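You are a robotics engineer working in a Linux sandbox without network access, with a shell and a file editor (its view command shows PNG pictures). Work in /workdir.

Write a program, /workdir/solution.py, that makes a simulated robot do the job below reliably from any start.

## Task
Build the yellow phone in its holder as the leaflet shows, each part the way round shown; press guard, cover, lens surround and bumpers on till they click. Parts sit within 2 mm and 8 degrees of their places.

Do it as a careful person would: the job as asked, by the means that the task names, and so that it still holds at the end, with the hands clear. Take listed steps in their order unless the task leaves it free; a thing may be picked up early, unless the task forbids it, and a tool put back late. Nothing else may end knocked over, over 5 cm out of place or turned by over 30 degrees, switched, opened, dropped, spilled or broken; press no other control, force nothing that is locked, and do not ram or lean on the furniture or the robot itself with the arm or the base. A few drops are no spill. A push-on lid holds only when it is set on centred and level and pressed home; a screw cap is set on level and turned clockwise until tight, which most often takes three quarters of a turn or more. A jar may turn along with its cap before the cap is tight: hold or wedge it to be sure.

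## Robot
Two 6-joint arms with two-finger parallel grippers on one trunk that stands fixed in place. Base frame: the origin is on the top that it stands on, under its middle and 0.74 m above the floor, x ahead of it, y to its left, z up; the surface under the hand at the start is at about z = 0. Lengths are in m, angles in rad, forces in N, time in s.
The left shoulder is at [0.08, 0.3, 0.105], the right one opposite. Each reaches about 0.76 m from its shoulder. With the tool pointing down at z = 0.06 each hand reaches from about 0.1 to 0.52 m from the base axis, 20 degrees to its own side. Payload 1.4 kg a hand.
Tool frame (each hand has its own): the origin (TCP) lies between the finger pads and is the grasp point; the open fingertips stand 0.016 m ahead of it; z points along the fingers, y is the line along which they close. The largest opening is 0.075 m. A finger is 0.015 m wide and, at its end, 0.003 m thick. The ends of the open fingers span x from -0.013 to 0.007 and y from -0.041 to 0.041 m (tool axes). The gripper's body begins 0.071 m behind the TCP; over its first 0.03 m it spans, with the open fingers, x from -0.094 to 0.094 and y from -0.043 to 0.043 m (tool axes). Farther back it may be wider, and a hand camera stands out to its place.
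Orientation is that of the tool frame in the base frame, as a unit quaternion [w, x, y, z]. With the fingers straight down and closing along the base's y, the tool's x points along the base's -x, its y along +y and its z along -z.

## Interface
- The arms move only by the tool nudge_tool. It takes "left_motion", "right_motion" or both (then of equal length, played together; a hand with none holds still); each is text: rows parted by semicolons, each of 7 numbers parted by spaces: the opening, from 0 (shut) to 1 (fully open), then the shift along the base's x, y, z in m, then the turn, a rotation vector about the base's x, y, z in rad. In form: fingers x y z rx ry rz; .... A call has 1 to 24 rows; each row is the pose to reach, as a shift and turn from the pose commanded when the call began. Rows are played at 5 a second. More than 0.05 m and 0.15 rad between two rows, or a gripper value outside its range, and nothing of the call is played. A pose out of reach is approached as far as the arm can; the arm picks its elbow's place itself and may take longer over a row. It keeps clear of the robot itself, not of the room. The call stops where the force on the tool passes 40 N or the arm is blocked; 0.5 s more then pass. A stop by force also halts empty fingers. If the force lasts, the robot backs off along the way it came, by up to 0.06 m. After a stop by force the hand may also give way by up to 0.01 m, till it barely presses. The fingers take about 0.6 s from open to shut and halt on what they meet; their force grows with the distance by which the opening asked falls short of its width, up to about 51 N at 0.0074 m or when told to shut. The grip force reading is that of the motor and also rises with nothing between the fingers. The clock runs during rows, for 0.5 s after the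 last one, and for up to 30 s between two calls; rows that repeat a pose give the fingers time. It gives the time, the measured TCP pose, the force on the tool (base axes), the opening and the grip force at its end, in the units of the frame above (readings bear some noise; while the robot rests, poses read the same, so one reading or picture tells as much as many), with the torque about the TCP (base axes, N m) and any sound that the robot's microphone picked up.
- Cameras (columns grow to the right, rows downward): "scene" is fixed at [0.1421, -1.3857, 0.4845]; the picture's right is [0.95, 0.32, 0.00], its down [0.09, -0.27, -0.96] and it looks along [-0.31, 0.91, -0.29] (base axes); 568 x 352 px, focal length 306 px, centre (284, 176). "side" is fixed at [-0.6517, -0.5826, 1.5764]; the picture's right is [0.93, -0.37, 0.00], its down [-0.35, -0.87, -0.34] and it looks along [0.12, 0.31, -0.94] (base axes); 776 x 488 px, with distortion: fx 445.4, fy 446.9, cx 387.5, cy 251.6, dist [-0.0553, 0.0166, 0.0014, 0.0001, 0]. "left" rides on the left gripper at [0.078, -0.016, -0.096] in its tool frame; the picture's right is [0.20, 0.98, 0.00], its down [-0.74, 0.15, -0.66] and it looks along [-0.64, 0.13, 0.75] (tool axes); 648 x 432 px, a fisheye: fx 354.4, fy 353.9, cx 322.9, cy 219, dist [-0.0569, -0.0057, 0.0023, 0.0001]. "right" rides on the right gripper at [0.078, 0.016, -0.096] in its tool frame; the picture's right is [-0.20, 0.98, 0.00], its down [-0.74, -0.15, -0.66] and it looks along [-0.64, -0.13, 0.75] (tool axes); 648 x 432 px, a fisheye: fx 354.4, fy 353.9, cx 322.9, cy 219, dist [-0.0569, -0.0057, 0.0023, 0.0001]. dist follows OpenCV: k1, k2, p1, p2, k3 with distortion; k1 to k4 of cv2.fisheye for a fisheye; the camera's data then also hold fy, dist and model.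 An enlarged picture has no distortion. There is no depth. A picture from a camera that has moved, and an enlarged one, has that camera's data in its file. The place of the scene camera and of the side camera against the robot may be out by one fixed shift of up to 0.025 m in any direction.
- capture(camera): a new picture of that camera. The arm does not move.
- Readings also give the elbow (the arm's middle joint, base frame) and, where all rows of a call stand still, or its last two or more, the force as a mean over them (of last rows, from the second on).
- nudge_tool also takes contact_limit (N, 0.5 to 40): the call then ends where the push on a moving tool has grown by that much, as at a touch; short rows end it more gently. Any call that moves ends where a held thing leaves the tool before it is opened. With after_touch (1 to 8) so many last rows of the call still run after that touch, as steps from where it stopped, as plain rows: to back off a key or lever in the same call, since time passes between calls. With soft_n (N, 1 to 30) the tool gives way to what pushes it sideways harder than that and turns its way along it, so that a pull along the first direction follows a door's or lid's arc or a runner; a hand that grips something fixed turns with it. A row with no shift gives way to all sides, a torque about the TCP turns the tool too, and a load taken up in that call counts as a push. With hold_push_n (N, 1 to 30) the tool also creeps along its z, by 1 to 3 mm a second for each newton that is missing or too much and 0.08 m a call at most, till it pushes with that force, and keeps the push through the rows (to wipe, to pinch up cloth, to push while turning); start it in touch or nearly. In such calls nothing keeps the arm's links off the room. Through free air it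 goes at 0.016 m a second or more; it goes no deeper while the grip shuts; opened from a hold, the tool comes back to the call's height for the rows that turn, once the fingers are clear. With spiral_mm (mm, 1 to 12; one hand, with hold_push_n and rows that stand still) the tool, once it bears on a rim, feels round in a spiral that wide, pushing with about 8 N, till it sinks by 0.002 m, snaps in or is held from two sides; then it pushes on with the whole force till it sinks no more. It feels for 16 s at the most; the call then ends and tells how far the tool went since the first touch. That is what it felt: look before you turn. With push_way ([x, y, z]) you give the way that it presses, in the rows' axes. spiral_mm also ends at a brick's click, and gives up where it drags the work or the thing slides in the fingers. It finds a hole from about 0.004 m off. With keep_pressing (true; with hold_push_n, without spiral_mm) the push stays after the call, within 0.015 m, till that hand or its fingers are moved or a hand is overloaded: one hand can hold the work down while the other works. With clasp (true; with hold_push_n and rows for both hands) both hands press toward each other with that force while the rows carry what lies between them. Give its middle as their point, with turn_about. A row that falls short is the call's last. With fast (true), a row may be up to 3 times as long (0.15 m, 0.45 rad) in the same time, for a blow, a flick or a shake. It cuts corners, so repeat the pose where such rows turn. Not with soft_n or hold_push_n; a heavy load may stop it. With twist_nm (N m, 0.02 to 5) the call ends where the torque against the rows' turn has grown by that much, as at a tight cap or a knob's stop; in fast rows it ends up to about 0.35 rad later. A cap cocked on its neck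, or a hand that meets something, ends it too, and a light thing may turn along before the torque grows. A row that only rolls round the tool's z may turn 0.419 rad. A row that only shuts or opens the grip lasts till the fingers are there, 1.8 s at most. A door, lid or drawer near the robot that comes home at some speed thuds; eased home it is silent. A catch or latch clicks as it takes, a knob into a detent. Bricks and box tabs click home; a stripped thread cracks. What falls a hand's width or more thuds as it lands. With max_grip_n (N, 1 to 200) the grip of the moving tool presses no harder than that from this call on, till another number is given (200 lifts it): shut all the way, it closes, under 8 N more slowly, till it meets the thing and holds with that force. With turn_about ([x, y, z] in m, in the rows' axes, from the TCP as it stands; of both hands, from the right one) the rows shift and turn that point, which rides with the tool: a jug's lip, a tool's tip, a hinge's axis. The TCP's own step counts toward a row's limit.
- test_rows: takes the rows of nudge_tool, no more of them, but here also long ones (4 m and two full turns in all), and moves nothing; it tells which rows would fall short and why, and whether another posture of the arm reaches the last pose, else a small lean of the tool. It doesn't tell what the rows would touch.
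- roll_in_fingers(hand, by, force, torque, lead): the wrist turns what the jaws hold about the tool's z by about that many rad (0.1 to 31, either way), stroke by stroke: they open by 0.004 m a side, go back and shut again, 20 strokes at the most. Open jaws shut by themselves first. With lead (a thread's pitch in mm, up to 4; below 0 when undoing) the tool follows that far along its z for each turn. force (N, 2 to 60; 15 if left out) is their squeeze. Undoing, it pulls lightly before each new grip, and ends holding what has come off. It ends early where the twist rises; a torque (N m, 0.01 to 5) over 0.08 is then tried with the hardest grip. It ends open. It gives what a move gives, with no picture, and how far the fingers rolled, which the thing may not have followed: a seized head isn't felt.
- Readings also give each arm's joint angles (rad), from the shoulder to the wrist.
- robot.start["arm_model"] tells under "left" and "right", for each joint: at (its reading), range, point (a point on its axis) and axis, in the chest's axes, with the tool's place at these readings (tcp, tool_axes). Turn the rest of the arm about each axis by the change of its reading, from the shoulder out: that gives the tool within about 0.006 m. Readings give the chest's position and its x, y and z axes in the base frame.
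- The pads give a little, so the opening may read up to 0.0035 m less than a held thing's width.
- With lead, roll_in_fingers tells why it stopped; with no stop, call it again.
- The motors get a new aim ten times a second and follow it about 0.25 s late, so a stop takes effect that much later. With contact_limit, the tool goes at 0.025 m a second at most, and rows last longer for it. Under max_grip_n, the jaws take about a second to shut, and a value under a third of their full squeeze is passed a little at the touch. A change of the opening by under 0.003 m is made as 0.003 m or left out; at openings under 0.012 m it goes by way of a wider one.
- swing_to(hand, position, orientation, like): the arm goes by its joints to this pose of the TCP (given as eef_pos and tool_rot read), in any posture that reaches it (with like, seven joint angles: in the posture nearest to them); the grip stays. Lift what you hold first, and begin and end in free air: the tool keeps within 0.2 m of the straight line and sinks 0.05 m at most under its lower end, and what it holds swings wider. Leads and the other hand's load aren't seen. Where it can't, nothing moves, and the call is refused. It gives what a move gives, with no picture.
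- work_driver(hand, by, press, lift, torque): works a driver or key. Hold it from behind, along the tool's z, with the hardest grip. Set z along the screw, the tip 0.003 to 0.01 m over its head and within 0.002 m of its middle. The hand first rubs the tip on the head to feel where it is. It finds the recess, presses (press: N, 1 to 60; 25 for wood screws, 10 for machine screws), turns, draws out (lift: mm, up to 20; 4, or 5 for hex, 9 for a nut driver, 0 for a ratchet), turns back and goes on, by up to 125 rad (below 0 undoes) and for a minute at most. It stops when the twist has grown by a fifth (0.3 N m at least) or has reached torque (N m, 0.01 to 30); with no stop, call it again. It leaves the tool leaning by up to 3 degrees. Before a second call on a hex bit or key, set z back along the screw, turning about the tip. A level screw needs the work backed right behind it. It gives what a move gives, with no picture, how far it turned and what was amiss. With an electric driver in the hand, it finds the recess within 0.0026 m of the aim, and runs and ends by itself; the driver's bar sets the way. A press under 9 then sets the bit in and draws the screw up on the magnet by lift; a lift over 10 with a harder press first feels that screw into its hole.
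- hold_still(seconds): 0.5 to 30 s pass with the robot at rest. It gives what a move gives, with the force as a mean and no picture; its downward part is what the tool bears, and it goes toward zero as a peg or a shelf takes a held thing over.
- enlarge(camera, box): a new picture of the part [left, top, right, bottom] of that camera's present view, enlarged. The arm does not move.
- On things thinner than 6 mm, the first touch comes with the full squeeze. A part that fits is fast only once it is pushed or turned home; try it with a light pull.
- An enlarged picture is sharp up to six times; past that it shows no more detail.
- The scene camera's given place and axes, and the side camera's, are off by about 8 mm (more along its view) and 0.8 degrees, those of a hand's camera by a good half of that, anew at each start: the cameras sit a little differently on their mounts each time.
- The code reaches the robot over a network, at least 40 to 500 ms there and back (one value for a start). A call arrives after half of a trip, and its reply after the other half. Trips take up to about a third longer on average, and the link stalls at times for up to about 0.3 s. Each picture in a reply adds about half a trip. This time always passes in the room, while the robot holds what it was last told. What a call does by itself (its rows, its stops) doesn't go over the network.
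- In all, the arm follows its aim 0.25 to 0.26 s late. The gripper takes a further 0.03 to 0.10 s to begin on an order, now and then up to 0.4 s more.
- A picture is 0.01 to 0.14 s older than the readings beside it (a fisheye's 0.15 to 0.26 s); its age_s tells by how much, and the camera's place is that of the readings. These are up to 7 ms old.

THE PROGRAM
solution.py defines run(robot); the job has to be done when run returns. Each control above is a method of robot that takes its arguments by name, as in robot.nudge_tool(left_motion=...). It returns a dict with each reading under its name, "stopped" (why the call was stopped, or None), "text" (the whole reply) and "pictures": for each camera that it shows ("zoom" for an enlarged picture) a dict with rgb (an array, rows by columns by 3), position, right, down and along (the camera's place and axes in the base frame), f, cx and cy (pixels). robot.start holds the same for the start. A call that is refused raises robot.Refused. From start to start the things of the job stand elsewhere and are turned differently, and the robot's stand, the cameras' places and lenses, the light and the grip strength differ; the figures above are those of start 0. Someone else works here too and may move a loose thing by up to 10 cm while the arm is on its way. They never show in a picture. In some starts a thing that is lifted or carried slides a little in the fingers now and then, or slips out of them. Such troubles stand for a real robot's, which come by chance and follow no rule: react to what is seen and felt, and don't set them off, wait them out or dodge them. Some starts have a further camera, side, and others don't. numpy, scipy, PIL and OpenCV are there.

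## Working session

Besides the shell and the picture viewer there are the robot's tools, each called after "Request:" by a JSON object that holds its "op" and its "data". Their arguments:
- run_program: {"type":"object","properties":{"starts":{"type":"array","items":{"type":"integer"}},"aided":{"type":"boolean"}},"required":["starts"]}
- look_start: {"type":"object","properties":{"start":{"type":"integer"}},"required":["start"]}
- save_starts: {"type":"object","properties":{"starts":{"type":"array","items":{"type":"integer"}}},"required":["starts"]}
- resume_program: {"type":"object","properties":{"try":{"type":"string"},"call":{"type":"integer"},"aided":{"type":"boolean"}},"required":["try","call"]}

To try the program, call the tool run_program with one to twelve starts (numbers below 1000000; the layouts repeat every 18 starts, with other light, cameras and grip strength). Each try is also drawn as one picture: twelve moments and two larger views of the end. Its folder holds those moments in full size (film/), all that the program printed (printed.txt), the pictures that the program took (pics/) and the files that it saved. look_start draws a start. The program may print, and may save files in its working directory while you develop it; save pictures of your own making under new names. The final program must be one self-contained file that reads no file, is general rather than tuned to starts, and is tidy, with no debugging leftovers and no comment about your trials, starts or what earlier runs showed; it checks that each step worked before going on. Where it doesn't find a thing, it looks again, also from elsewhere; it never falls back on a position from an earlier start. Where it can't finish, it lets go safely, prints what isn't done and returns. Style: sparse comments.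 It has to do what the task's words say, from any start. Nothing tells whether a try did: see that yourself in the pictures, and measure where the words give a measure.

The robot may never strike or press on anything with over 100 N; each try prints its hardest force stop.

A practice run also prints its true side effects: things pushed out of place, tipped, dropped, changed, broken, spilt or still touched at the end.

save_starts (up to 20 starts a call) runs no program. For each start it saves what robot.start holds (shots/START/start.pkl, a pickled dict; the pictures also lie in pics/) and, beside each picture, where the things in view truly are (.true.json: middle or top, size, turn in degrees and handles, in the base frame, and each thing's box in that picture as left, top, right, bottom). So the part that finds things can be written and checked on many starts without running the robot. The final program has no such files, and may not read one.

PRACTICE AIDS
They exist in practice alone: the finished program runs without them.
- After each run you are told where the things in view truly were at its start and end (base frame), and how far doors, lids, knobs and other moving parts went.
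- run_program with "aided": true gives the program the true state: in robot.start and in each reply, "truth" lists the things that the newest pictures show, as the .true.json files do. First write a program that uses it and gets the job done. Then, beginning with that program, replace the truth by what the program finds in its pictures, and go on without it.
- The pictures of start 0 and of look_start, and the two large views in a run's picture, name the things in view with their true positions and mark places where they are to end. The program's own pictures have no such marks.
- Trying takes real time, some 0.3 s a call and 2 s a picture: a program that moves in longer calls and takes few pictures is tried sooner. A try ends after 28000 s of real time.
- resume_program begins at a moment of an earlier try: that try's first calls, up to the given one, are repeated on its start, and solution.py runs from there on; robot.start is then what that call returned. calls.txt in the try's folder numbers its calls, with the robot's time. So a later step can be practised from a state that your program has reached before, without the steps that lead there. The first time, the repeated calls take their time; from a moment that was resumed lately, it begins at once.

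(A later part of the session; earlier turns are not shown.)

```bash
cd /workdir && cat src/f_locate* src/g_parts* src/h_bench*
```

```text
def find_phone(arm):
    """Candidates for the phone's pose in the present axes, from the yellow ring in a wide view."""
    view = arm.look()
    mm = 2.0
    colours, points, seen = view.from_above(arm.tool[:3, 3] * (1, 1, 0) + Z * RIM, (700, 700), mm)
    yellow = np.clip(yellowness(colours) / 60 - 0.5, 0, 1) * seen
    yellow = cv2.GaussianBlur(yellow.astype(np.float32), (0, 0), 1.2)
    grid = np.stack(np.mgrid[-45:46, -45:46, :1], -1).reshape(-1, 3) * mm
    found = []
    for yaw in np.arange(-90, 90, 6) * DEG:
        depth = clearance(grid @ turn(Z * yaw), [OUTER.planes()[:-2]]).reshape(91, 91)
        ring, beside = abs(depth + 2) < 4, (depth < -10) | (abs(depth - 12) < 4)
        match = cv2.filter2D(yellow, -1, ring / ring.sum() - beside / beside.sum(), borderType=cv2.BORDER_CONSTANT)
        cell = np.unravel_index(match.argmax(), match.shape)
        found.append((match.max(), pose(points[cell] * (1, 1, 0), turn(Z * yaw))))
    return view, [T for _, T in sorted(found, key=lambda f: -f[0])[:4]]


def facing(arm, point, height, roll=0.0, leans=(0, 0.2, -0.25, 0.4, -0.5, 0.6, 0.8)):
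    """A tool pose that points at the point from that far, leaning no more than it has to, or None."""
    way = point - apply(arm.base, arm.chain.points[0])
    bearing = turn(Z * np.arctan2(way[1], way[0]))
    R = bearing @ turn(-Y * np.array(leans)[:, None]) @ turn(Z * roll) @ DOWN
    poses = pose(point - R[:, :, 2] * height, R)
    clear = arm.relief.lift(poses, hand_points(0, OPEN, 0), COVER_TOP) < -8
    good = np.flatnonzero((arm.ease(poses) > 0.08) & clear)
    return poses[good[0]] if len(good) else None


def park(arm):
    if not arm.parked:
        out = 1 if arm.side == 'left' else -1
        if arm.tool[2, 3] < 70:
            arm.rise(80 - arm.tool[2, 3], pace=25)
        arm.travel(arm.base @ pose((240, 420 * out, 150), turn(Z * 0.6 * out) @ DOWN), OPEN, rest=0)
        arm.parked = True


def settle_in(arm):
    """Finds the phone, and learns where the arm, its camera and its fingers truly are."""
    out = 1 if arm.side == 'left' else -1
    reaches = (12, 8, 5, 3, 1.5, 1, 0.7)
    fingers_found = False
    for x, y, yaw in ((270, 110, -0.65), (300, 250, -0.2), (200, 20, -1.0), (380, 150, -0.4)) * 2:
        arm.travel(pose((x, y * out, 130), turn(Z * yaw * out) @ DOWN), OPEN)
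        fingers_found = fingers_found or arm.find_fingers()
        view, candidates = find_phone(arm)
        fits = []
        for T in candidates:
            arm.base = inv(T)
            view.T = arm.camera
            fits.append((arm.fit_rig(view, [15] * 3 + [4 * DEG] * 3, reaches), arm.base))
        fit, arm.base = max(fits, key=lambda f: f[0].count)
        if fingers_found and fit.support > 0.7 and fit.count > 150:
            break
        arm.base = pose()
    else:
        raise Trouble(f'the {arm.side} hand did not find the phone')
    whole = fit.T @ inv(arm.read)
    spin = turn(Z * np.arctan2(whole[1, 0], whole[0, 0]))
    arm.base = pose((fit.T[:3, 3] - spin @ arm.read[:3, 3]) * (1, 1, 0), spin)
    arm.note_sighting(fit)
    for y, height, roll, lean in ((30, 50, 0, 0.45), (40, 50, 1.2, 0), (40, 45, 0, 0), (20, 55, -1.2, 0)):
        T = facing(arm, np.array([0, y * out, RIM]), height, roll, lean + np.array([0, 0.2, 0.4]))
        if T is not None:
            arm.travel(T)
            fit = arm.fit_rig(arm.look(), [6] * 3 + [1.5 * DEG] * 3, reaches)
            if fit.support > 0.7:
                arm.note_sighting(fit)


DARK, SLATE, SILVER, TABLE, PALE, WHITE, RED, ORANGE, AMBER, GOLD, GREEN, NAVY = range(1, 13)
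COVER_TOP = LEDGE + 3
STUDS = [(23.6 * i, 60 * j) for j in (1, -1) for i in (1, -1)]


class Kind:
    """A kind of part. Its own axes are those it has in the phone, from the middle of its underside.

    The mouth is the height over its place at which it meets what takes it. One that clicks is
    pressed with up to so many newtons.
    """

    def __init__(self, name, places, symmetry, blocks, mouth=PARTITION - FLOOR, push=0, walls=None):
        self.name, self.symmetry, self.mouth, self.push, self.clicks = name, symmetry, mouth, push, push > 0
        self.places = [pose(p) for p in places]
        self.body = blocks[0]
        self.size = np.r_[2 * self.body.half, max(b.z[1] for b in blocks)]
        self.radius = norm(self.body.half)
        self.middle = Z * self.size[2] / 2
        self.chunky = self.size[2] > 0.3 * self.size[:2].min()
        self.step = np.clip(self.radius / 16, 0.6, 1.5)
        self.shape = Shape(blocks, self.step, np.clip(self.radius / 7, 1.1, 2.6), walls)
        self.sparse = Shape(blocks, 9, self.radius / 4.5, walls).faces
        self.colours = sorted({b.colour for b in blocks if b.colour})
        self.hull = np.vstack([b.hull() for b in blocks])

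    def alike(self, T):
        """The poses in which the part looks as it does at T."""
        n = self.symmetry or 12
        return T @ pose(R=turn(Z * np.arange(n)[:, None] * 2 * np.pi / n))

    def twins(self, T):
        """Other poses in which the part has much the same outline as at T."""
        axes = (X, Y, Z) if self.symmetry == 1 else (X,)
        pivots = [self.middle] + [self.body.z[1] / 2 * Z] * (not self.chunky)
        return [T @ pose(pivot, turn(np.pi * axis)) @ pose(-pivot) for pivot in pivots for axis in axes]


def disc(diameter, z, colour, **more):
    return Block((diameter, diameter), z, colour, corner=diameter / 2, **more)


LOGIC = Kind('logic board', [(0, 34.43, FLOOR)], 1, [
    Block((54.6, 25), (0, 1.2), GREEN, corner=1),
    Block((22, 23), (1.2, 3), SILVER, at=(15.2, 0)), Block((6, 22.8), (1.2, 3), DARK, at=(-22, 0)),
    Block((12.6, 12.6), (1.2, 3), DARK, at=(-4.8, 5)), Block((8, 8), (1.2, 3), DARK, at=(-8, -7.5))])
BLUE = Kind('blue camera', [(-8.75, 56.95, FLOOR)], 4, [
    Block((12, 12), (0, 6.05), NAVY, bevel=0.3), disc(8.4, (6.05, 7.8), DARK, bevel=0.2)])
LARGE = Kind('large camera', [(7.27, 56.95, FLOOR)], 4, [
    Block((15, 15), (0, 5.8), SILVER, bevel=0.3), disc(11.1, (5.8, 7.5), DARK, bevel=0.2)])
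EARPIECE = Kind('earpiece', [(-22.21, 56.95, FLOOR)], 2, [
    Block((10, 15), (0, 5.55), RED, bevel=0.3), Block((5.1, 10.1), (5.55, 5.55), DARK, corner=2.55)])
SELFIE = Kind('selfie camera', [(22.27, 56.95, FLOOR)], 4, [
    Block((10, 10), (0, 5.65), AMBER, bevel=0.3), Block((7.5, 7.5), (5.65, 6.1), GOLD)])
PORT = Kind('port board', [(0, -53.59, FLOOR)], 1, [
    Block((16, 21), (0, 1.05), GREEN, corner=1), Block((12, 4), (1.05, 3), DARK, at=(0, 6.5)),
    Block((8.7, 7.2), (1.05, 4.05), SILVER, at=(0, -6.2), corner=1.2, bevel=0.8)])
SPEAKER = Kind('loudspeaker', [(18.88, -53.59, FLOOR)], 2, [
    Block((16.4, 21), (0, 7.1), DARK, bevel=0.4), Block((10.1, 14.1), (7.1, 7.1), PALE, corner=2)])
MOTOR = Kind('vibration motor', [(-19.01, -53.59, FLOOR)], 2, [
    Block((9, 16), (0, 5.35), SILVER, bevel=0.4), Block((8.8, 5.1), (5.35, 5.35), WHITE)])
GUARD = Kind('guard', [(0, 34.43, PARTITION)], 2, [Block((55, 28.1), (0, 3.5), WHITE, corner=1.6)] + [
    Block((2.35, 16), (3.5, 3.5), None, at=(x, 0), corner=1.17) for x in (-15, -5, 5, 15)], 1.5, 26)
BATTERY = Kind('battery', [(0, -10.55, FLOOR)], 1, [
    Block((54.6, 60), (0, 7.6), DARK, bevel=0.3), Block((54, 6.7), (7.6, 7.6), ORANGE, at=(0, 26.35))])
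COVER = Kind('cover', [(0, 0, LEDGE)], 1, [
    Block((59.4, 133.9), (0, 3), SLATE, corner=5.3), Block((28, 13), (3, 5), DARK, at=(0, 56.95), corner=3)] + [
    disc(4.9, (3, 5), SILVER, at=at, bevel=0.4) for at in STUDS] + [
    Block((38, 2), (3, 3), None, at=(0, y)) for y in (-40, -32)], RIM - LEDGE, 32)
SURROUND = Kind('lens surround', [(0, 56.95, COVER_TOP)], 2, [
    Block((33.9, 18.8), (0, 3.45), SILVER, corner=5.3),
    Block((28.9, 13.8), (0, 3.45), None, corner=3.3, hollow=True)], 2, 28, [
    box(-13, 13, 6.9, 9.4, 0, 3.45), box(-13, 13, -9.4, -6.9, 0, 3.45),
    box(14.45, 16.95, -5.5, 5.5, 0, 3.45), box(-16.95, -14.45, -5.5, 5.5, 0, 3.45)])
BUMPER = Kind('bumper', [(*at, COVER_TOP) for at in STUDS], 0, [
    disc(10.45, (0, 4.95), ORANGE), disc(8.2, (4.95, 6), ORANGE, bevel=0.3)], 2, 20)
# In the leaflet's order.
KINDS = [LOGIC, BLUE, LARGE, EARPIECE, SELFIE, PORT, SPEAKER, MOTOR, GUARD, BATTERY, COVER, SURROUND, BUMPER]


class Part:
    def __init__(self, kind, T):
        self.kind, self.T, self.seated = kind, T, False
        self.worth = self.share = self.support = 0.0

    @property
    def middle(self):
        return apply(self.T, self.kind.middle)

    @property
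    def solids(self):
        return placed(self.kind.shape.solids, self.T)

    @property
    def sure(self):
        return self.seated or self.support > 0.5 and self.worth > 20 * self.kind.radius

    @property
    def flat(self):
        return abs(self.T[2, :3]).max() > 0.9997 or (self.kind is BUMPER and abs(self.T[2, 2]) < 0.025)

    @property
    def bottom(self):
        return apply(self.T, self.kind.hull)[:, 2].min()


class Relief:
    """The height of everything that is in the hands' way, on a fine grid."""

    CORNER, CELL = np.array([-400, -520]), 0.5

    def __init__(self, z=None):
        self.z = np.zeros((1800, 2080), np.float32) if z is None else z.copy()

    def paint(self, points, height, cut=False):
        cells = (points[:, :2] - self.CORNER) / self.CELL - 0.5
        low = np.clip(cells.min(0).astype(int) - 1, 0, None)
        area = self.z[low[0]:int(cells[:, 0].max()) + 2, low[1]:int(cells[:, 1].max()) + 2]
        if area.size:
            mask = np.zeros(area.shape, np.uint8)
            cv2.fillConvexPoly(mask, cv2.convexHull((16 * (cells - low)[:, ::-1]).astype(np.int32)), 1, shift=4)
            area[mask > 0] = height if cut else np.maximum(area[mask > 0], height)

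    def add(self, part):
        for block in part.kind.shape.blocks:
            if block.z[1] > block.z[0] and not block.hollow:
                points = apply(part.T, block.hull())
                self.paint(points, points[:, 2].max())

    def at(self, points):
        cells = ((points[..., :2] - self.CORNER) / self.CELL).astype(int)
        return self.z[np.clip(cells[..., 0], 0, len(self.z) - 1), np.clip(cells[..., 1], 0, self.z.shape[1] - 1)]

    def lift(self, poses, points, floor=0.0):
        """How far the points, carried by each pose, have to rise to be clear."""
        points = points @ np.swapaxes(poses[..., :3, :3], -1, -2) + poses[..., None, :3, 3]
        return (np.maximum(self.at(points), floor) - points[..., 2]).max(-1)


class Bench:
    """What is known of the work place."""

    def __init__(self):
        self.parts, self.stands, self.leaflet = [], [], None
        self.fixed = Relief()
        self.fixed.paint(MAT.hull(), MAT_TOP)
        for block in HOLDER + [OUTER]:
            self.fixed.paint(block.hull(), block.z[1])
        self.fixed.paint(INNER.hull(), LEDGE, cut=True)
        self.fixed.paint(BAY.hull(), PARTITION, cut=True)
        for kind in (LOGIC, BATTERY):
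            self.fixed.paint(apply(kind.places[0], kind.hull * 0.95), FLOOR, cut=True)

    def add_leaflet(self, foot):
        """The leaflet leans back from its foot, away from the robot."""
        self.leaflet = apply(foot, [(LEAFLET_LEAN * max(z - LEAFLET_FOOT, 0), y, z)
                                    for z in np.linspace(0, 265, 40) for y in (-214, 214)])
        for depth in np.arange(0, 190, 1.0):
            self.fixed.paint(apply(foot, [(x, y, 0) for x in (depth - 0.5, 200) for y in (-216, 216)]),
                             LEAFLET_FOOT + 1.04 * depth / LEAFLET_LEAN + 1)

    def lacks(self, kind):
        return sum(part.kind is kind for part in self.parts) < len(kind.places)

    def add(self, part):
        self.parts.append(part)
        raised = not part.kind.chunky and part.T[2, 2] > 0.999 and abs(part.T[2, 3] - STAND) < 1
        if raised and self.fixed.at(part.middle) <= MAT_TOP and not any(
                norm(bar.mean(0) - part.middle) < 0.7 * part.kind.radius for bar in self.stands):
            self.add_stand(part)

    def add_stand(self, part):
        """A flat part that lies raised has two bars under it, which stay."""
        size = part.kind.size[:2]
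        long = size == size.max()
        for end in (0.29, -0.29):
            bar = Block(np.where(long, 5, size + (8 if part.kind is SURROUND else -5)), (MAT_TOP - STAND, 0), None,
                        at=long * size * end)
            self.stands.append(apply(part.T, bar.hull()))
            self.fixed.paint(self.stands[-1], STAND)

    def relief(self, *without):
        relief = Relief(self.fixed.z)
        for part in self.parts:
            if part not in without:
                relief.add(part)
        return relief

    def solids(self, near, reach, *without):
        """What may hide things round a point."""
        solids = [s for part in self.parts if part not in without
                  and norm(part.middle[:2] - near[:2]) < reach + part.kind.radius for s in part.solids]
        if OUTER.covers(near[None])[0] and near[2] < COVER_TOP:
            solids += WALLS
        return solids + [MAT.planes()] * int(near[2] < MAT_TOP - 1)

    def scenery(self, without):
        """Known things as corner points, their colours, and whether they hide all that came before."""
        greys = [DARK, SLATE, SILVER, PALE, WHITE]
        if self.leaflet is not None:
            yield self.leaflet[4:], ALL_COLOURS, False
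            yield self.leaflet[:6], greys, False
        for points in self.stands + [block.hull() for block in HOLDER]:
            yield points, greys[2:], False
        yield OUTER.hull(), greys + [ORANGE, AMBER, GOLD], False
        yield BAY.hull()[:4], greys, True
        for kind in (LOGIC, BATTERY):
            yield apply(kind.places[0], kind.body.hull()[:4] * 0.8), greys[2:], True
        for part in sorted(self.parts, key=lambda part: part.middle[2]):
            if part not in without:
                yield apply(part.T, part.kind.hull), part.kind.colours + [SILVER] * (part.kind is BATTERY), False
                if part.kind is COVER and part.T[2, 2] > 0:
                    yield apply(part.T, COVER.body.hull() * (0.96, 0.98, 1)), [SLATE, DARK], True
                    for stud in COVER.shape.blocks[2:6]:
                        yield apply(part.T, stud.hull()), [SILVER, PALE], False
```

```bash
cd /workdir && cat src/i_sight*
```

```text
# Per colour: log brightness against the mat's, log red / green, log blue / green; then their spreads.
TINTS = np.array([
    (-0.05, -0.72, 0.34, 0.35, 0.07, 0.05), (-0.85, -0.06, 0.05, 0.22, 0.07, 0.08), (-0.45, -0.07, 0.05, 0.2, 0.05, 0.05),
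    (0.27, -0.05, 0.02, 0.25, 0.05, 0.045), (0.12, 0.04, -0.12, 0.35, 0.035, 0.035), (0.0, -0.03, 0.01, 0.17, 0.05, 0.045),
    (0.47, -0.02, -0.01, 0.18, 0.04, 0.04), (-0.28, 0.82, -0.03, 0.22, 0.15, 0.12), (-0.1, 0.52, -0.95, 0.25, 0.09, 0.24),
    (-0.2, 0.36, -0.68, 0.25, 0.08, 0.2), (-0.12, 0.19, -0.8, 0.25, 0.06, 0.16), (-0.52, -0.92, -0.42, 0.25, 0.17, 0.1),
    (-0.43, -0.48, 0.64, 0.25, 0.1, 0.1)])
BLUE_MAT = 0
ALL_COLOURS = range(len(TINTS))


def tint_density(tint, colour, side):
    """The log density of a colour; side faces are darker, and bluer above the mat."""
    mean, spread = TINTS[colour, :3], np.diag(TINTS[colour, 3:] ** 2)
    if side:
        bounce = np.array([-0.06, -0.19, 0.14])
        mean, spread = mean + bounce - 0.42 * X, 1.3 * spread + np.outer(bounce, bounce)
    root = np.linalg.cholesky(inv(spread)).T
    far = cv2.transform(tint, np.c_[root, -root @ mean])
    return np.float32(np.log(np.linalg.det(root))) - 4.5 * np.log1p(cv2.transform(far * far, np.ones((1, 3)) / 6))


def measure_tint(view, balance):
    """Brightness and colour of each pixel, freed from the light; the mat in view updates the balance."""
    rgb = view.smooth(0.7)
    small = rgb[4::8, 4::8]
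    r, g, b = np.moveaxis(small, -1, 0) + 1
    mat = (g > 1.6 * r) & (b > 1.12 * g) & (b < 1.7 * g) & (g > 40) & (b < 250)
    if mat.sum() > 300:
        balance.append(np.median(small[mat] / g[mat, None], 0))
    gains = ((0.455, 1, 1.43) / np.median(balance, 0)).astype(np.float32)
    r, g, b = np.moveaxis(small * gains, -1, 0) + 1
    table = (abs(r / g - 1.04) < 0.05) & (abs(b / g - 0.88) < 0.05)
    weight = (mat | table).astype(np.float32) + 1e-6
    light = np.log(g / np.where(table, 1.19, 1)).astype(np.float32)
    overall = (light * weight).sum() / weight.sum()
    near = [cv2.GaussianBlur(a, (0, 0), 7) for a in (weight * (light - overall), weight)]
    light = cv2.resize(overall + near[0] / (near[1] + 0.05), rgb.shape[1::-1])
    logs = np.log(rgb * gains * (120 / np.exp(light))[..., None] + 8) - np.float32(np.log(128))
    return cv2.transform(logs, np.array([[1 / 3] * 3, [1, -1, 0], [0, -1, 1]]))


def fit_part(view, kind, T, doubt, reaches, others=(), prior=None):
    def edges(T):
        points, tangents, outward, rim, _ = kind.shape.visible_edges(T, view.eye, others)
        return points, tangents, outward, np.where(rim, 1, 0.5), lambda inner, _, outer: norm(
            (inner - outer) * np.sqrt(200 / (inner + outer + 20).mean(-1, keepdims=True)))

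    return Fit(view, edges, T, doubt, reaches, prior)


def doubt_in(T, shifts, turns):
    """A covariance from spreads (mm, degrees) along the axes of T."""
    R = np.kron(np.eye(2), T[:3, :3])
    return R * np.r_[shifts, np.array(turns) * DEG] ** 2 @ R.T


def attitudes(kind, leaning):
    """The orientations to try for a part."""
    if leaning:
        k = np.arange(120) + 0.5
        tips = np.arccos(1 - k / 60)[:, None] * np.c_[np.cos(2.4 * k), np.sin(2.4 * k), 0 * k]
        spins = np.arange(0, 360 / (kind.symmetry or 360), 15) * DEG
        return (turn(tips)[:, None] @ turn(Z * spins[:, None])).reshape(-1, 3, 3)
    sides = [(0 * X, kind.symmetry or 360), (np.pi * X, kind.symmetry or 360)]
    if kind.chunky:
        sides += [(np.pi / 2 * axis, 1) for axis in (X, Y)[:1 + (kind.symmetry == 2)]]
    step = 10 if kind.radius < 20 else 5
    return np.array([turn(Z * yaw * DEG) @ turn(tip) for tip, n in sides for yaw in np.arange(0, 360 / n, step)])


class Sight:
    """Looks for parts in a view, against what is known to be there already."""

    def __init__(self, view, arm, bench, without=()):
        self.view, self.bench, self.without = view, bench, without
        self.relief = bench.relief(*without)
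        self.hand = arm.hand_solids(view.T @ inv(arm.mount(arm.errors)))
        self.known = np.zeros(view.rgb.shape[:2], np.uint16)
        for points, colours, alone in bench.scenery(without):
            self.mark(points, colours, alone)
        for points in arm.hand_hulls(view.T @ inv(arm.mount(arm.errors))):
            self.mark(points, ALL_COLOURS)
        tint = measure_tint(view, arm.balance)
        self.density = np.array([[tint_density(tint, c, side) for c in ALL_COLOURS] for side in (0, 1)])
        self.weigh()

    def mark(self, points, colours, alone=False):
        """Notes the colours that a known thing brings into the picture."""
        points = points[unit(points - self.view.eye) @ self.view.T[:3, 2] > 0.1]
        if len(points) > 2:
            mask = np.zeros(self.known.shape, np.uint8)
            cv2.fillConvexPoly(mask, cv2.convexHull(self.view.project(points).astype(np.int32)), 1)
            mask = (mask if alone else cv2.dilate(mask, np.ones((7, 7), np.uint8))) > 0
            self.known[mask] = sum(1 << c for c in set(colours)) | self.known[mask] * (not alone)

    def weigh(self):
        ground = np.maximum(self.density[0, [BLUE_MAT, TABLE]].max(0), 0.5)
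        for c in ALL_COLOURS:
            ground = np.where(self.known & (1 << c), np.maximum(ground, self.density[:, c].max(0)), ground)
        self.evidence = np.clip((self.density - ground) / 3, -1, 1)
        self.evidence[:, :, self.known == sum(1 << c for c in ALL_COLOURS)] = 0
        # Silver that does not face up mirrors whatever is near.
        self.evidence[1, SILVER] = np.maximum(self.evidence[0, SILVER], -0.15)
        self.evidence[..., [0, -1], :] = self.evidence[..., [0, -1]] = 0

    def agree(self, colours, up, uv, table=None):
        """The evidence for colours at pixels."""
        h, w = self.known.shape
        u, v = np.clip(uv[..., 0] + 0.5, 0, w - 1).astype(int), np.clip(uv[..., 1] + 0.5, 0, h - 1).astype(int)
        return (self.evidence if table is None else table).ravel()[(((up < 0.8) * len(TINTS) + colours) * h + v) * w + u]

    def clues(self, kind, middle, size):
        """Points whose surroundings show the colours of a part."""
        axes = [np.arange(-s / 2, s / 2, 1.5) for s in size]
        points = np.stack(np.meshgrid(*axes, [0], indexing='ij'), -1)[:, :, 0] + (*middle[:2], MAT_TOP + 4)
        best = self.evidence[:, kind.colours].max((0, 1))
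        found = np.maximum(sample(cv2.blur(best, (3, 3)), self.view.project(points)), 0) * self.view.sees(points)
        mean = cv2.GaussianBlur(found.astype(np.float32), (0, 0), kind.radius / 3.3)
        peak = (mean == cv2.dilate(mean, np.ones((int(kind.radius) // 2 * 2 + 1,) * 2))) & (mean > 0.12)
        alone = mean - cv2.GaussianBlur(mean, (0, 0), kind.radius / 1.2)
        return points[peak & (alone > 0.05)][np.argsort(-alone[peak & (alone > 0.05)])]

    def rests(self, kind, point, R):
        """The poses on the ray through a point in which a part, turned by R, rests on something."""
        under = -((kind.hull - kind.middle) @ R[2]).min()
        levels = np.arange(32, -1, -0.25)
        ray = (point - self.view.eye) / (point - self.view.eye)[2]
        ground = self.relief.at(point + ray * (levels + under - point[2])[:, None])
        levels = set(ground[abs(ground - levels) < 0.2])
        if MAT_TOP in levels and not kind.chunky and R[2, 2] > 0.99:
            levels.add(STAND)
        return [pose(point + ray * (z + under - point[2]) - R @ kind.middle, R) for z in levels]

    def colour_scores(self, kind, faces, R, point, steps):
        """How much of the picture a part explains, for each step from the point and each orientation."""
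        normals = faces[:, 3:6] @ np.swapaxes(R, 1, 2)
        weight = faces[:, 6] * np.maximum(normals @ unit(self.view.eye - point), 0)
        shown = np.argsort(-weight, 1)[:, :len(faces) * 6 // 10]
        uv = self.view.project((faces[shown, :3] - kind.middle) @ np.swapaxes(R, 1, 2) + point)
        weight, up = np.take_along_axis(weight, shown, 1), np.take_along_axis(normals[..., 2], shown, 1)
        shifts = self.view.project(point + steps) - self.view.project(point)
        return np.array([(weight * self.agree(faces[shown, 7].astype(int), up, uv + s)).sum(1) for s in shifts])

    def lattice(self, n, spread):
        return np.stack(np.mgrid[-n:n + 1, -n:n + 1], -1).reshape(-1, 2) * spread / n @ self.view.T[:3, :2].T

    def guesses(self, kind, point, spread, R, axes, most):
        """The distinct poses near a point that fit the colours best, refined by turns about the axes."""
        steps = self.lattice(4 if len(R) < 400 else 3, spread)
        scores = self.colour_scores(kind, kind.sparse, R, point, steps)
        least = max(0.6 * scores.max(), 0.03 * np.prod(kind.size[:2]))
        while scores.max() > least and (most := most - 1) >= 0:
            k, m = np.unravel_index(scores.argmax(), scores.shape)
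            scores[:, (R * R[m]).sum((1, 2)) > 2.6] = 0
            middle, best = point + steps[k], R[m]
            for size in (1, 0.6, 0.35):
                turns = turn(np.vstack([0 * Z, axes, -axes]) * size * 9 * DEG / max(kind.radius / 15, 1)) @ best
                fine = self.lattice(1, size * spread / 6)
                near = self.colour_scores(kind, kind.shape.faces, turns, middle, fine)
                k, m = np.unravel_index(near.argmax(), near.shape)
                middle, best = middle + fine[k], turns[m]
            yield middle, best

    def judge(self, kind, T, doubt, reaches, prior=None):
        """A part fitted to the edges, with how much of the picture it explains and how well."""
        others = self.hand + self.bench.solids(T[:3, 3], 25 + kind.radius, *self.without)
        fit = fit_part(self.view, kind, T, doubt, reaches, others, prior)
        part = Part(kind, fit.T)
        points, area, colours, up = kind.shape.visible_faces(fit.T, self.view.eye, others)
        uv = self.view.project(points)
        area = area * self.view.inside(uv)
        colour = area @ self.agree(colours, up, uv)
        part.share, part.support = colour / (area.sum() + 0.2 * np.prod(kind.size[:2])), fit.support
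        own = np.max([self.agree(c, up, uv, self.density) for c in kind.colours], 0)
        misplaced = (area * (up > 0.8)) @ np.minimum(own - self.agree(colours, up, uv, self.density), 2)
        part.worth = colour - 0.5 * misplaced + 2.5 * fit.count * kind.step * (2 * fit.support - 0.6)
        if not part.flat and np.ptp(self.relief.at(apply(fit.T, 1.2 * kind.hull))) < 1:
            part.worth -= 0.3 * abs(part.worth)  # Nothing is known there that it could lean on.
        return part

    def facing(self, part):
        return unit(self.view.eye - part.middle) @ part.T[:3, 2]

    def closed_end_shows(self, bumper):
        """The closed end of a bumper is of one even colour; the other has the hole."""
        T = self.laid(BUMPER, bumper.T if self.facing(bumper) > 0 else BUMPER.twins(bumper.T)[0]).T
        angles = np.arange(0, 360, 15)[:, None] * DEG
        rings = np.hstack([np.cos(angles), np.sin(angles), 0 * angles]) * np.array([1, 1.9, 2.8])[:, None, None]
        red = sample(self.view.smooth(0.7), self.view.project(apply(T, rings + BUMPER.size[2] * Z)))[..., 0]
        trace('  even %.2f facing %.2f' % (np.percentile(red, 12) / np.percentile(red, 85), self.facing(bumper)))  #DBG
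        return np.percentile(red, 12) > 0.76 * np.percentile(red, 85)

    def laid(self, kind, T):
        doubt = doubt_in(pose(), (1.5, 1.5, 0.2), (0.2, 0.2, 5))
        return self.judge(kind, T, doubt, kind.step * np.array([2, 1.2, 0.7, 0.4]))

    def lying(self, kind, point, spread, most=3):
        """The best fits of a part that lies flat near a point."""
        return [self.laid(kind, T) for middle, R in self.guesses(kind, point, spread, attitudes(kind, False), Z[None], most)
                for T in self.rests(kind, middle, R)]

    def follow(self, part, spread, doubt, axis=Z):
        """A part found again near its pose; it may have turned a little about the axis."""
        kind = part.kind
        turns = turn(axis * np.arange(-2, 3)[:, None] * 8 * DEG / max(kind.radius / 15, 1)) @ part.T[:3, :3]
        starts = [part.T] + [pose(middle - R @ kind.middle, R)
                             for middle, R in self.guesses(kind, part.middle, spread, turns, axis[None], 1)]
        reaches = kind.step * np.array([2, 1.2, 0.7, 0.4])
        return by_worth(self.judge(kind, T, doubt, reaches, part.T) for T in starts)[0]

    def propped(self, kind, T):
        """A free fit, moved along the line of sight till the part touches what is under it."""
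        T = self.judge(kind, T, doubt_in(pose(), (2, 2, 2), (10, 10, 10)), kind.step * np.array([2.5, 1.6, 1])).T
        ray = unit(apply(T, kind.middle) - self.view.eye)
        poses = shifted(T, np.arange(-25, 25, 0.25)[:, None] * ray)
        T = poses[np.argmax(self.relief.lift(poses, kind.shape.faces[:, :3]) > 0.4)]
        return self.judge(kind, T, doubt_in(pose(), (1, 1, 0.3), (5, 5, 5)), (1, 0.7, 0.4))

    def with_twins(self, parts):
        parts = by_worth(parts)
        return by_worth(parts + [self.laid(part.kind, T) for part in parts[:2] for T in part.kind.twins(part.T)])

    def examine(self, kinds, last):
        """Fits of these kinds of part where one was last, best first; leaning ones too if none lies clearly flat."""
        point, spread = last.middle, 4 + last.kind.radius / 8
        found = self.with_twins(part for kind in kinds for part in self.lying(kind, point, spread, 5))
        if not found or found[0].support < 0.8:
            found += [part for part in sift(self, [last.kind], point, (50, 50)) if part.sure]
            found = by_worth(found)
        if not found or found[0].support < 0.8:
            starts = [(part.kind, part.T) for part in found[:2]] + [
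                (last.kind, shifted(last.T, step)) for step in self.lattice(1, 3)] + [
                (kind, pose(middle - R @ kind.middle, R)) for kind in kinds if kind.chunky
                for middle, R in self.guesses(kind, point, spread, attitudes(kind, True), np.eye(3), 10)]
            found += [self.propped(*start) for start in starts]
        return self.with_twins(found)


def agreed(sights, parts):
    """The fits that all the sights together bear out best, each as the last sight shows it."""
    for part in parts:
        doubt = doubt_in(pose(), (1.5, 1.5, 0.2), (0.2, 0.2, 4)) if part.flat else doubt_in(pose(), [1.5] * 3, [4] * 3)
        fits = [part]
        for sight in sights:
            reaches = part.kind.step * np.array([3, 2, 1.2, 0.7, 0.4])
            fits.append(sight.judge(part.kind, fits[-1].T, doubt, reaches))
        fits[-1].worth = np.mean([fit.worth for fit in fits[1:]])
        fits[-1].support = np.mean([fit.support for fit in fits[1:]])
        yield fits[-1]


def plain(part, sights):
    """Whether the sights leave no doubt how the part lies."""
    usual = part.T[2, 2] > 0.5 or len(sights) > 1
    return part.flat and part.sure and part.support > (0.65 if usual else 0.8) and (
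        part.kind is not BUMPER or max(abs(sight.facing(part)) for sight in sights) > 0.35)


def by_worth(parts):
    """The parts, best first; one that lies in an unusual way has to be clearly better."""
    return sorted(parts, key=lambda part: -part.worth * (0.85 if not part.flat else 1 if part.T[2, 2] > 0.9 else 0.93))


def find_leaflet(views):
    """The pose of the leaflet's foot, where the paper begins behind the mat, or None."""
    steps, count = 0, 0
    for view in views:
        colours, points, seen = view.from_above((225, 0, LEAFLET_FOOT), (110, 640), 1.0)
        light = np.log(colours[..., 0] + 10)
        seen = seen[4:] & seen[:-4] & (norm(points[4:] - view.eye) < 400)
        steps += np.clip(light[4:] - light[:-4], -0.1, 0.3) * (colours[:-4, :, 2] < 1.15 * colours[:-4, :, 0]) * seen
        count += seen
    steps = (steps - 0.1 * count) / np.maximum(count, 1)
    best = 20, None
    for slope in np.arange(-0.1, 0.1, 0.004):
        rows = np.arange(len(steps))[:, None] + (slope * points[0, :, 1]).round().astype(int)
        sums = np.take_along_axis(steps, np.clip(rows, 0, len(steps) - 1), 0).cumsum(1)
        score = sums[:, 420:] - sums[:, :-420]
        score[np.argmax(score.max(1) > 0.6 * score.max()) + 3:] = 0
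        i, j = np.unravel_index(score.argmax(), score.shape)
        if score[i, j] > best[0]:
            foot = pose((points[i + 2, 0, 0], 0, 0), turn(-Z * slope))
            best = score[i, j], foot @ pose(Y * points[0, j + 210, 1])
    return best[1]


def overlap(a, b):
    """Whether two found parts claim the same room."""
    def inside(p, q):
        return (abs(apply(inv(p.T), q.middle) - p.kind.middle) < p.kind.middle + p.kind.size * (0.5, 0.5, 0) + 4).all()
    return inside(a, b) or inside(b, a)


def sift(sight, kinds, middle, size):
    """All fits of these kinds of part that a view suggests."""
    found = []
    for kind in kinds:
        for point in sight.clues(kind, middle, size)[:6 if kind.radius < 15 else 2]:
            found += sight.lying(kind, point, 3 + kind.radius / 4)
    return [part for part in found if part.share > 0.1 and part.support > 0.25]
```

```bash
cd /workdir && cat src/j_plan*
```

```text
TILTS = np.array([0, 8, -8, 16, -16, 24, -24, 30, -32, 34, -39, -45]) * DEG
EASY = 9.0


class Move:
    """A way to take a part to a goal. The hold is the part's pose in the tool's axes."""

    def __init__(self, arm, part, hold, width, opening, goal, cost):
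        self.arm, self.part, self.hold, self.goal, self.cost = arm, part, hold, goal, cost
        self.width, self.opening, self.least, self.final = width, opening, 0.5 * width, False

    @property
    def outline(self):
        return apply(self.hold, self.part.kind.hull)

    def drop(self, relief):
        """How far over the goal the part must be let go for the fingers to have room."""
        return max(relief.lift(self.goal @ inv(self.hold), hand_points(self.width, self.width + 2.5, 0.3)), 0)

    def clear(self, relief):
        """The height over the goal at which neither part nor hand would touch, were they somewhat off."""
        points = np.vstack([apply(self.hold, self.part.kind.shape.edges[:, :3]), hand_points(self.width, self.width, 0)])
        return relief.lift(shifted(self.goal @ inv(self.hold), 3 * np.array([X, Y, -X, -Y])), points).max()


def closing_ways(part):
    """The lines along which the fingers can close on a part, with its width along each."""
    R, size = part.T[:3, :3], part.kind.size
    if part.kind.symmetry:
        return [(s * R[:, i], size[i]) for i in (0, 1) for s in (1, -1) if abs(R[2, i]) < 0.65 and size[i] < 66]
    if abs(R[2, 2]) > 0.97:
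        return [(R @ turn(Z * a) @ X, size[0]) for a in np.arange(0, 360, 15) * DEG]
    return [(s * unit(np.cross(Z, R[:, 2])), size[0]) for s in (1, -1)]


def pad_area(part, tools):
    """The area in which a pad meets the part, and its middle's distance from the part's."""
    heights = np.arange(0.9 if part.kind.chunky else 0.1, 9, 0.2)
    pad = np.stack(np.meshgrid(np.linspace(-5, 5, 11), 0, -heights), -1).reshape(-1, 3)
    half = np.r_[part.kind.body.half, part.kind.body.z[1] / 2]
    holds = inv(part.T @ pose(half[2] * Z)) @ tools
    points = pad @ np.swapaxes(holds[:, :3, :3], 1, 2) + holds[:, None, :3, 3]
    on = (abs(points) < half).all(-1)
    if not part.kind.symmetry:
        on &= norm(points[..., :2]) < 1.5
    count = on.sum(1)
    return count * (0.2 if part.kind.symmetry else 0.5), norm(
        (points * on[..., None]).sum(1) / np.maximum(count, 1)[:, None] * (1, 1, 0.3))


def grasp_families(part, relief):
    """For each closing line and tilt, the tool poses that hold the part and touch nothing else."""
    kind = part.kind
    body = apply(part.T, kind.body.hull())
    middle, height = body.mean(0), kind.body.z[1]
    for way, width in closing_ways(part):
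        down = unit(way[2] * way - Z)
        side = np.cross(way, down)
        top, span = ((middle - body) @ down).max(), ((body - middle) @ side).max()
        openings = np.minimum(width + np.array([10, 6, 3.5]), OPEN)
        rooms = [hand_points(width, opening, margin) for opening, margin in zip(openings, (1.5, 1, 0.3))]
        for tilt in TILTS:
            depths = [d - 5.6 * abs(np.sin(tilt)) for d in (0.75, 1.4, 1.9, 2.4, 3.0, 3.8, 4.6, 5.6, 6.8, 8, 10)
                      if d < 2 * top + 0.8 + 3 * abs(tilt)]
            offsets = (0, 15, -15, 30, -30) if span > 50 else np.array([0, 2, -2, 4, -4, 6.5, -6.5]) + 4 * tilt
            spots = np.array([middle + side * u + down * (d - top) for u in offsets for d in depths])
            tools = pose(spots, turn(way * tilt) @ np.c_[side, way, down])
            area, lever = pad_area(part, tools)
            free = np.array([relief.lift(tools, room) < -min(0.6, height / 5) for room in rooms])
            choice = free.argmax(0)
            cost = 25 / (area + 1) + 1.2 * lever / (span + 3) + 4 * tilt ** 2 + np.array([0, 0.5, 2])[choice]
            good = free.any(0) & (area > min(8, 5 * height))
            if good.any():
                yield tools[good], width, openings[choice[good]], cost[good]


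def reach_cost(arm, tools):
    margin = np.minimum(arm.ease(tools), arm.joints_for(shifted(tools, 30 * Z))[1] + 0.02)
    return np.where(margin > 0.02, np.interp(margin, (0.02, 0.05, 0.25), (4, 1, 0)), np.inf)


def transfers(arms, part, goals, extra, relief, slack):
    """The best move to each goal that can be reached, cheapest first. Drops over slack count against it."""
    families = list(grasp_families(part, relief))
    if not families or not len(goals):
        return []
    carries = goals @ inv(part.T)
    firsts = np.array([family[0][0] for family in families])
    lasts = carries @ firsts[:, None]
    reach = np.full((len(arms),) + lasts.shape[:2], np.inf)
    for cost, arm in zip(reach, arms):
        first = reach_cost(arm, firsts)
        rows, columns = np.nonzero(np.isfinite(first)[:, None] & (lasts[..., 2, 2] < -0.68))
        if len(rows):
            cost[rows, columns] = first[rows] + reach_cost(arm, lasts[rows, columns])
    bounds = reach.min(0) + np.array([family[3].min() for family in families])[:, None] + extra
    moves = {}
    for i, k in zip(*np.unravel_index(np.argsort(bounds, None)[:400], bounds.shape)):
        if bounds[i, k] < (moves[k].cost if k in moves else np.inf):
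            tools, width, openings, costs = families[i]
            drop = np.maximum(relief.lift(carries[k] @ tools, hand_points(width, width + 2.5, 0.3)), 0)
            total = bounds[i, k] - costs.min() + costs + 0.1 * drop + 0.8 * np.maximum(drop - slack, 0)
            j = total.argmin()
            if drop[j] < slack + 7 and (k not in moves or total[j] < moves[k].cost):
                moves[k] = Move(arms[reach[:, i, k].argmin()], part, inv(tools[j]) @ part.T, width, openings[j],
                                goals[k], total[j])
    return sorted(moves.values(), key=lambda move: move.cost)


def free_spots(arms, kind, relief):
    """Roomy points of the mat: one handy for each arm and one for both."""
    points = np.stack(np.mgrid[-170:190:2, -270:270:2, :1], -1)[:, :, 0] + MAT_TOP * Z
    room = 2 * cv2.distanceTransform((relief.at(points) == MAT_TOP).astype(np.uint8), cv2.DIST_L2, 5)
    room -= min(kind.radius, 45)
    awkward = [abs(norm(points - apply(arm.base, arm.chain.points[0])) - 330) + 0.3 * norm(points) for arm in arms]
    costs = [cost + 4 * np.maximum(30 - room, 0) + 1000 * (room < 8) for cost in awkward + [np.max(awkward, 0)]]
    return np.unique([points.reshape(-1, 3)[cost.argmin()] for cost in costs], axis=0)


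def resting_poses(part, up, spots, leans):
    """Poses on the mat in which the part's own direction `up` is on top, or nearly so."""
    now = part.T[2, :3]
    for lean in leans:
        top = turn(unit(np.cross(up, now)) * min(lean, np.arccos(np.clip(up @ now, -1, 1)))) @ up
        R = Rotation.align_vectors([Z], [top])[0].as_matrix()
        R = turn(Z * np.arange(0, 360, 30)[:, None] * DEG) @ R
        for spot in spots:
            centres = spot - (part.kind.hull - part.kind.middle).dot(top).min() * Z
            for T in pose(centres - R @ part.kind.middle, R):
                yield T, lean


def sides_of(part):
    """The directions of the part that can be on top when it rests, from upright to upside down."""
    now = part.T[2, :3]
    across = [X, -X, Y, -Y] if part.kind.symmetry or abs(now[2]) > 0.97 else [unit(now * (1, 1, 0))]
    return [[Z], across if part.kind.chunky else [], [-Z]]


class Planner:
    """Chooses the next move for a part: to its place, or first onto the mat to turn it or take it anew."""

    def __init__(self, arms, bench, part, place):
        self.arms, self.place, self.relief = arms, place, bench.relief(part)
        self.spots = free_spots(arms, part.kind, self.relief)

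    def staging(self, part, ups, leans):
        options = [option for up in ups if up @ part.T[2, :3] > -0.3
                   for option in resting_poses(part, up, self.spots, leans)]
        goals = np.array([T for T, _ in options]).reshape(-1, 4, 4)
        yaws = np.arctan2(goals[:, 1, 0], goals[:, 0, 0]) * (part.kind.symmetry or 0)
        tall = goals[:, 2, :3].dot(part.kind.size * (1, 1, 0)) ** 2 / part.kind.radius ** 2
        extra = np.array([4 * lean for _, lean in options]) + tall - (goals[:, 2, 2] > 0.9) * (np.cos(yaws) - 1) / 2
        clear = np.all([self.relief.lift(shifted(goals, 4 * way), part.kind.shape.faces[:, :3]) < 0.5
                        for way in (X, Y, -X, -Y)], 0)
        return transfers(self.arms, part, goals[clear], extra[clear], self.relief, 0)

    def progress(self, part):
        """The moves that bring a part to its place or nearer to upright."""
        rank = np.digitize(-part.T[2, 2], (-0.7, 0.7))
        if tilt_of(part.T) > 6 * DEG:
            for ups in sides_of(part)[:rank + (not part.flat)]:
                moves = [move for move in self.staging(part, ups, (0, 6 * DEG, 13 * DEG)) if move.cost < 2 * EASY]
                if moves:
                    return moves
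            return []
        moves = transfers(self.arms, part, part.kind.alike(self.place), 0, self.relief, part.kind.mouth - 1)
        for move in moves:
            move.final = True
        return moves

    def plan(self, part):
        moves = self.progress(part)
        if moves and moves[0].final and moves[0].cost < EASY:
            return moves[0]
        options = [move for move in moves if not move.final][:8]
        if not options:
            sides = sum(sides_of(part), [])
            options = self.staging(part, [max(sides, key=lambda up: up @ part.T[2, :3])], (0,))[:12]
        limit = moves[0].cost - 2 if moves and moves[0].final else 1.5 * EASY
        for move in options:
            up = max(sum(sides_of(Part(part.kind, move.goal)), []), key=lambda up: up @ move.goal[2, :3])
            level = Rotation.align_vectors([Z], [move.goal[:3, :3] @ up])[0].as_matrix()
            rest = Part(part.kind, pose(move.goal[:3, 3], level @ move.goal[:3, :3]))
            rest.T[2, 3] += MAT_TOP - rest.bottom
            if any(onward.cost < limit for onward in self.progress(rest)):
                return move
        return next(iter(moves + options), None)


def pressing_pose(arm, part, relief, beside):
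    """A tool pose and opening with which the fingertips bear on the part's top and on nothing beside it."""
    # The surround is a ring: a fingertip goes aslant across each of its long sides.
    opening = 21.0 * (part.kind is SURROUND)
    way = part.middle - apply(arm.base, arm.chain.points[0])
    leans = np.arange(-4, 5)[:, None] * 8 * DEG
    if opening:
        R = (turn(Z * np.array([48, 132, 228, 312])[:, None] * DEG) @ DOWN @ turn(leans * Y)[:, None]).reshape(-1, 3, 3)
    else:
        rolls = turn(Z * np.arange(0, 360, 15)[:, None] * DEG) @ DOWN
        R = (turn(leans * unit(np.cross(Z, way)))[:, None] @ rolls).reshape(-1, 3, 3)
    R = R[np.isfinite(reach_cost(arm, pose(part.middle, R)))]
    if not len(R):
        raise Trouble(f'no way to press the {part.kind.name}')
    shifts = np.stack(np.mgrid[-2:3, -2:3, :1], -1).reshape(-1, 3) * 1.2 * (not opening)
    # A leaning fingertip touches with its lowest corner, which is to come down near the middle.
    low = R[:, :, 0] * np.clip(-R[:, 2, :1] * 30, -5, 5)
    tools = pose(part.middle + shifts[:, None] - low, R).reshape(-1, 4, 4)
    tools = shifted(tools, relief.lift(tools, hand_points(opening - 0.6, opening, 0))[:, None] * Z)
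    room = np.array([beside.lift(tools, hand_points(opening - 0.6, opening, margin)) < -0.3 for margin in (0.3, 1, 2, 3)])
    cost = (reach_cost(arm, tools) + 6 * (1 + tools[:, 2, 2]) ** 0.5 + 0.4 * np.repeat(norm(shifts), len(R))
            + 0.4 * norm(gap(tools, arm.tool)[:, 3:]) - room.sum(0) - 5 * room[0])
    return tools[cost.argmin()], opening
```

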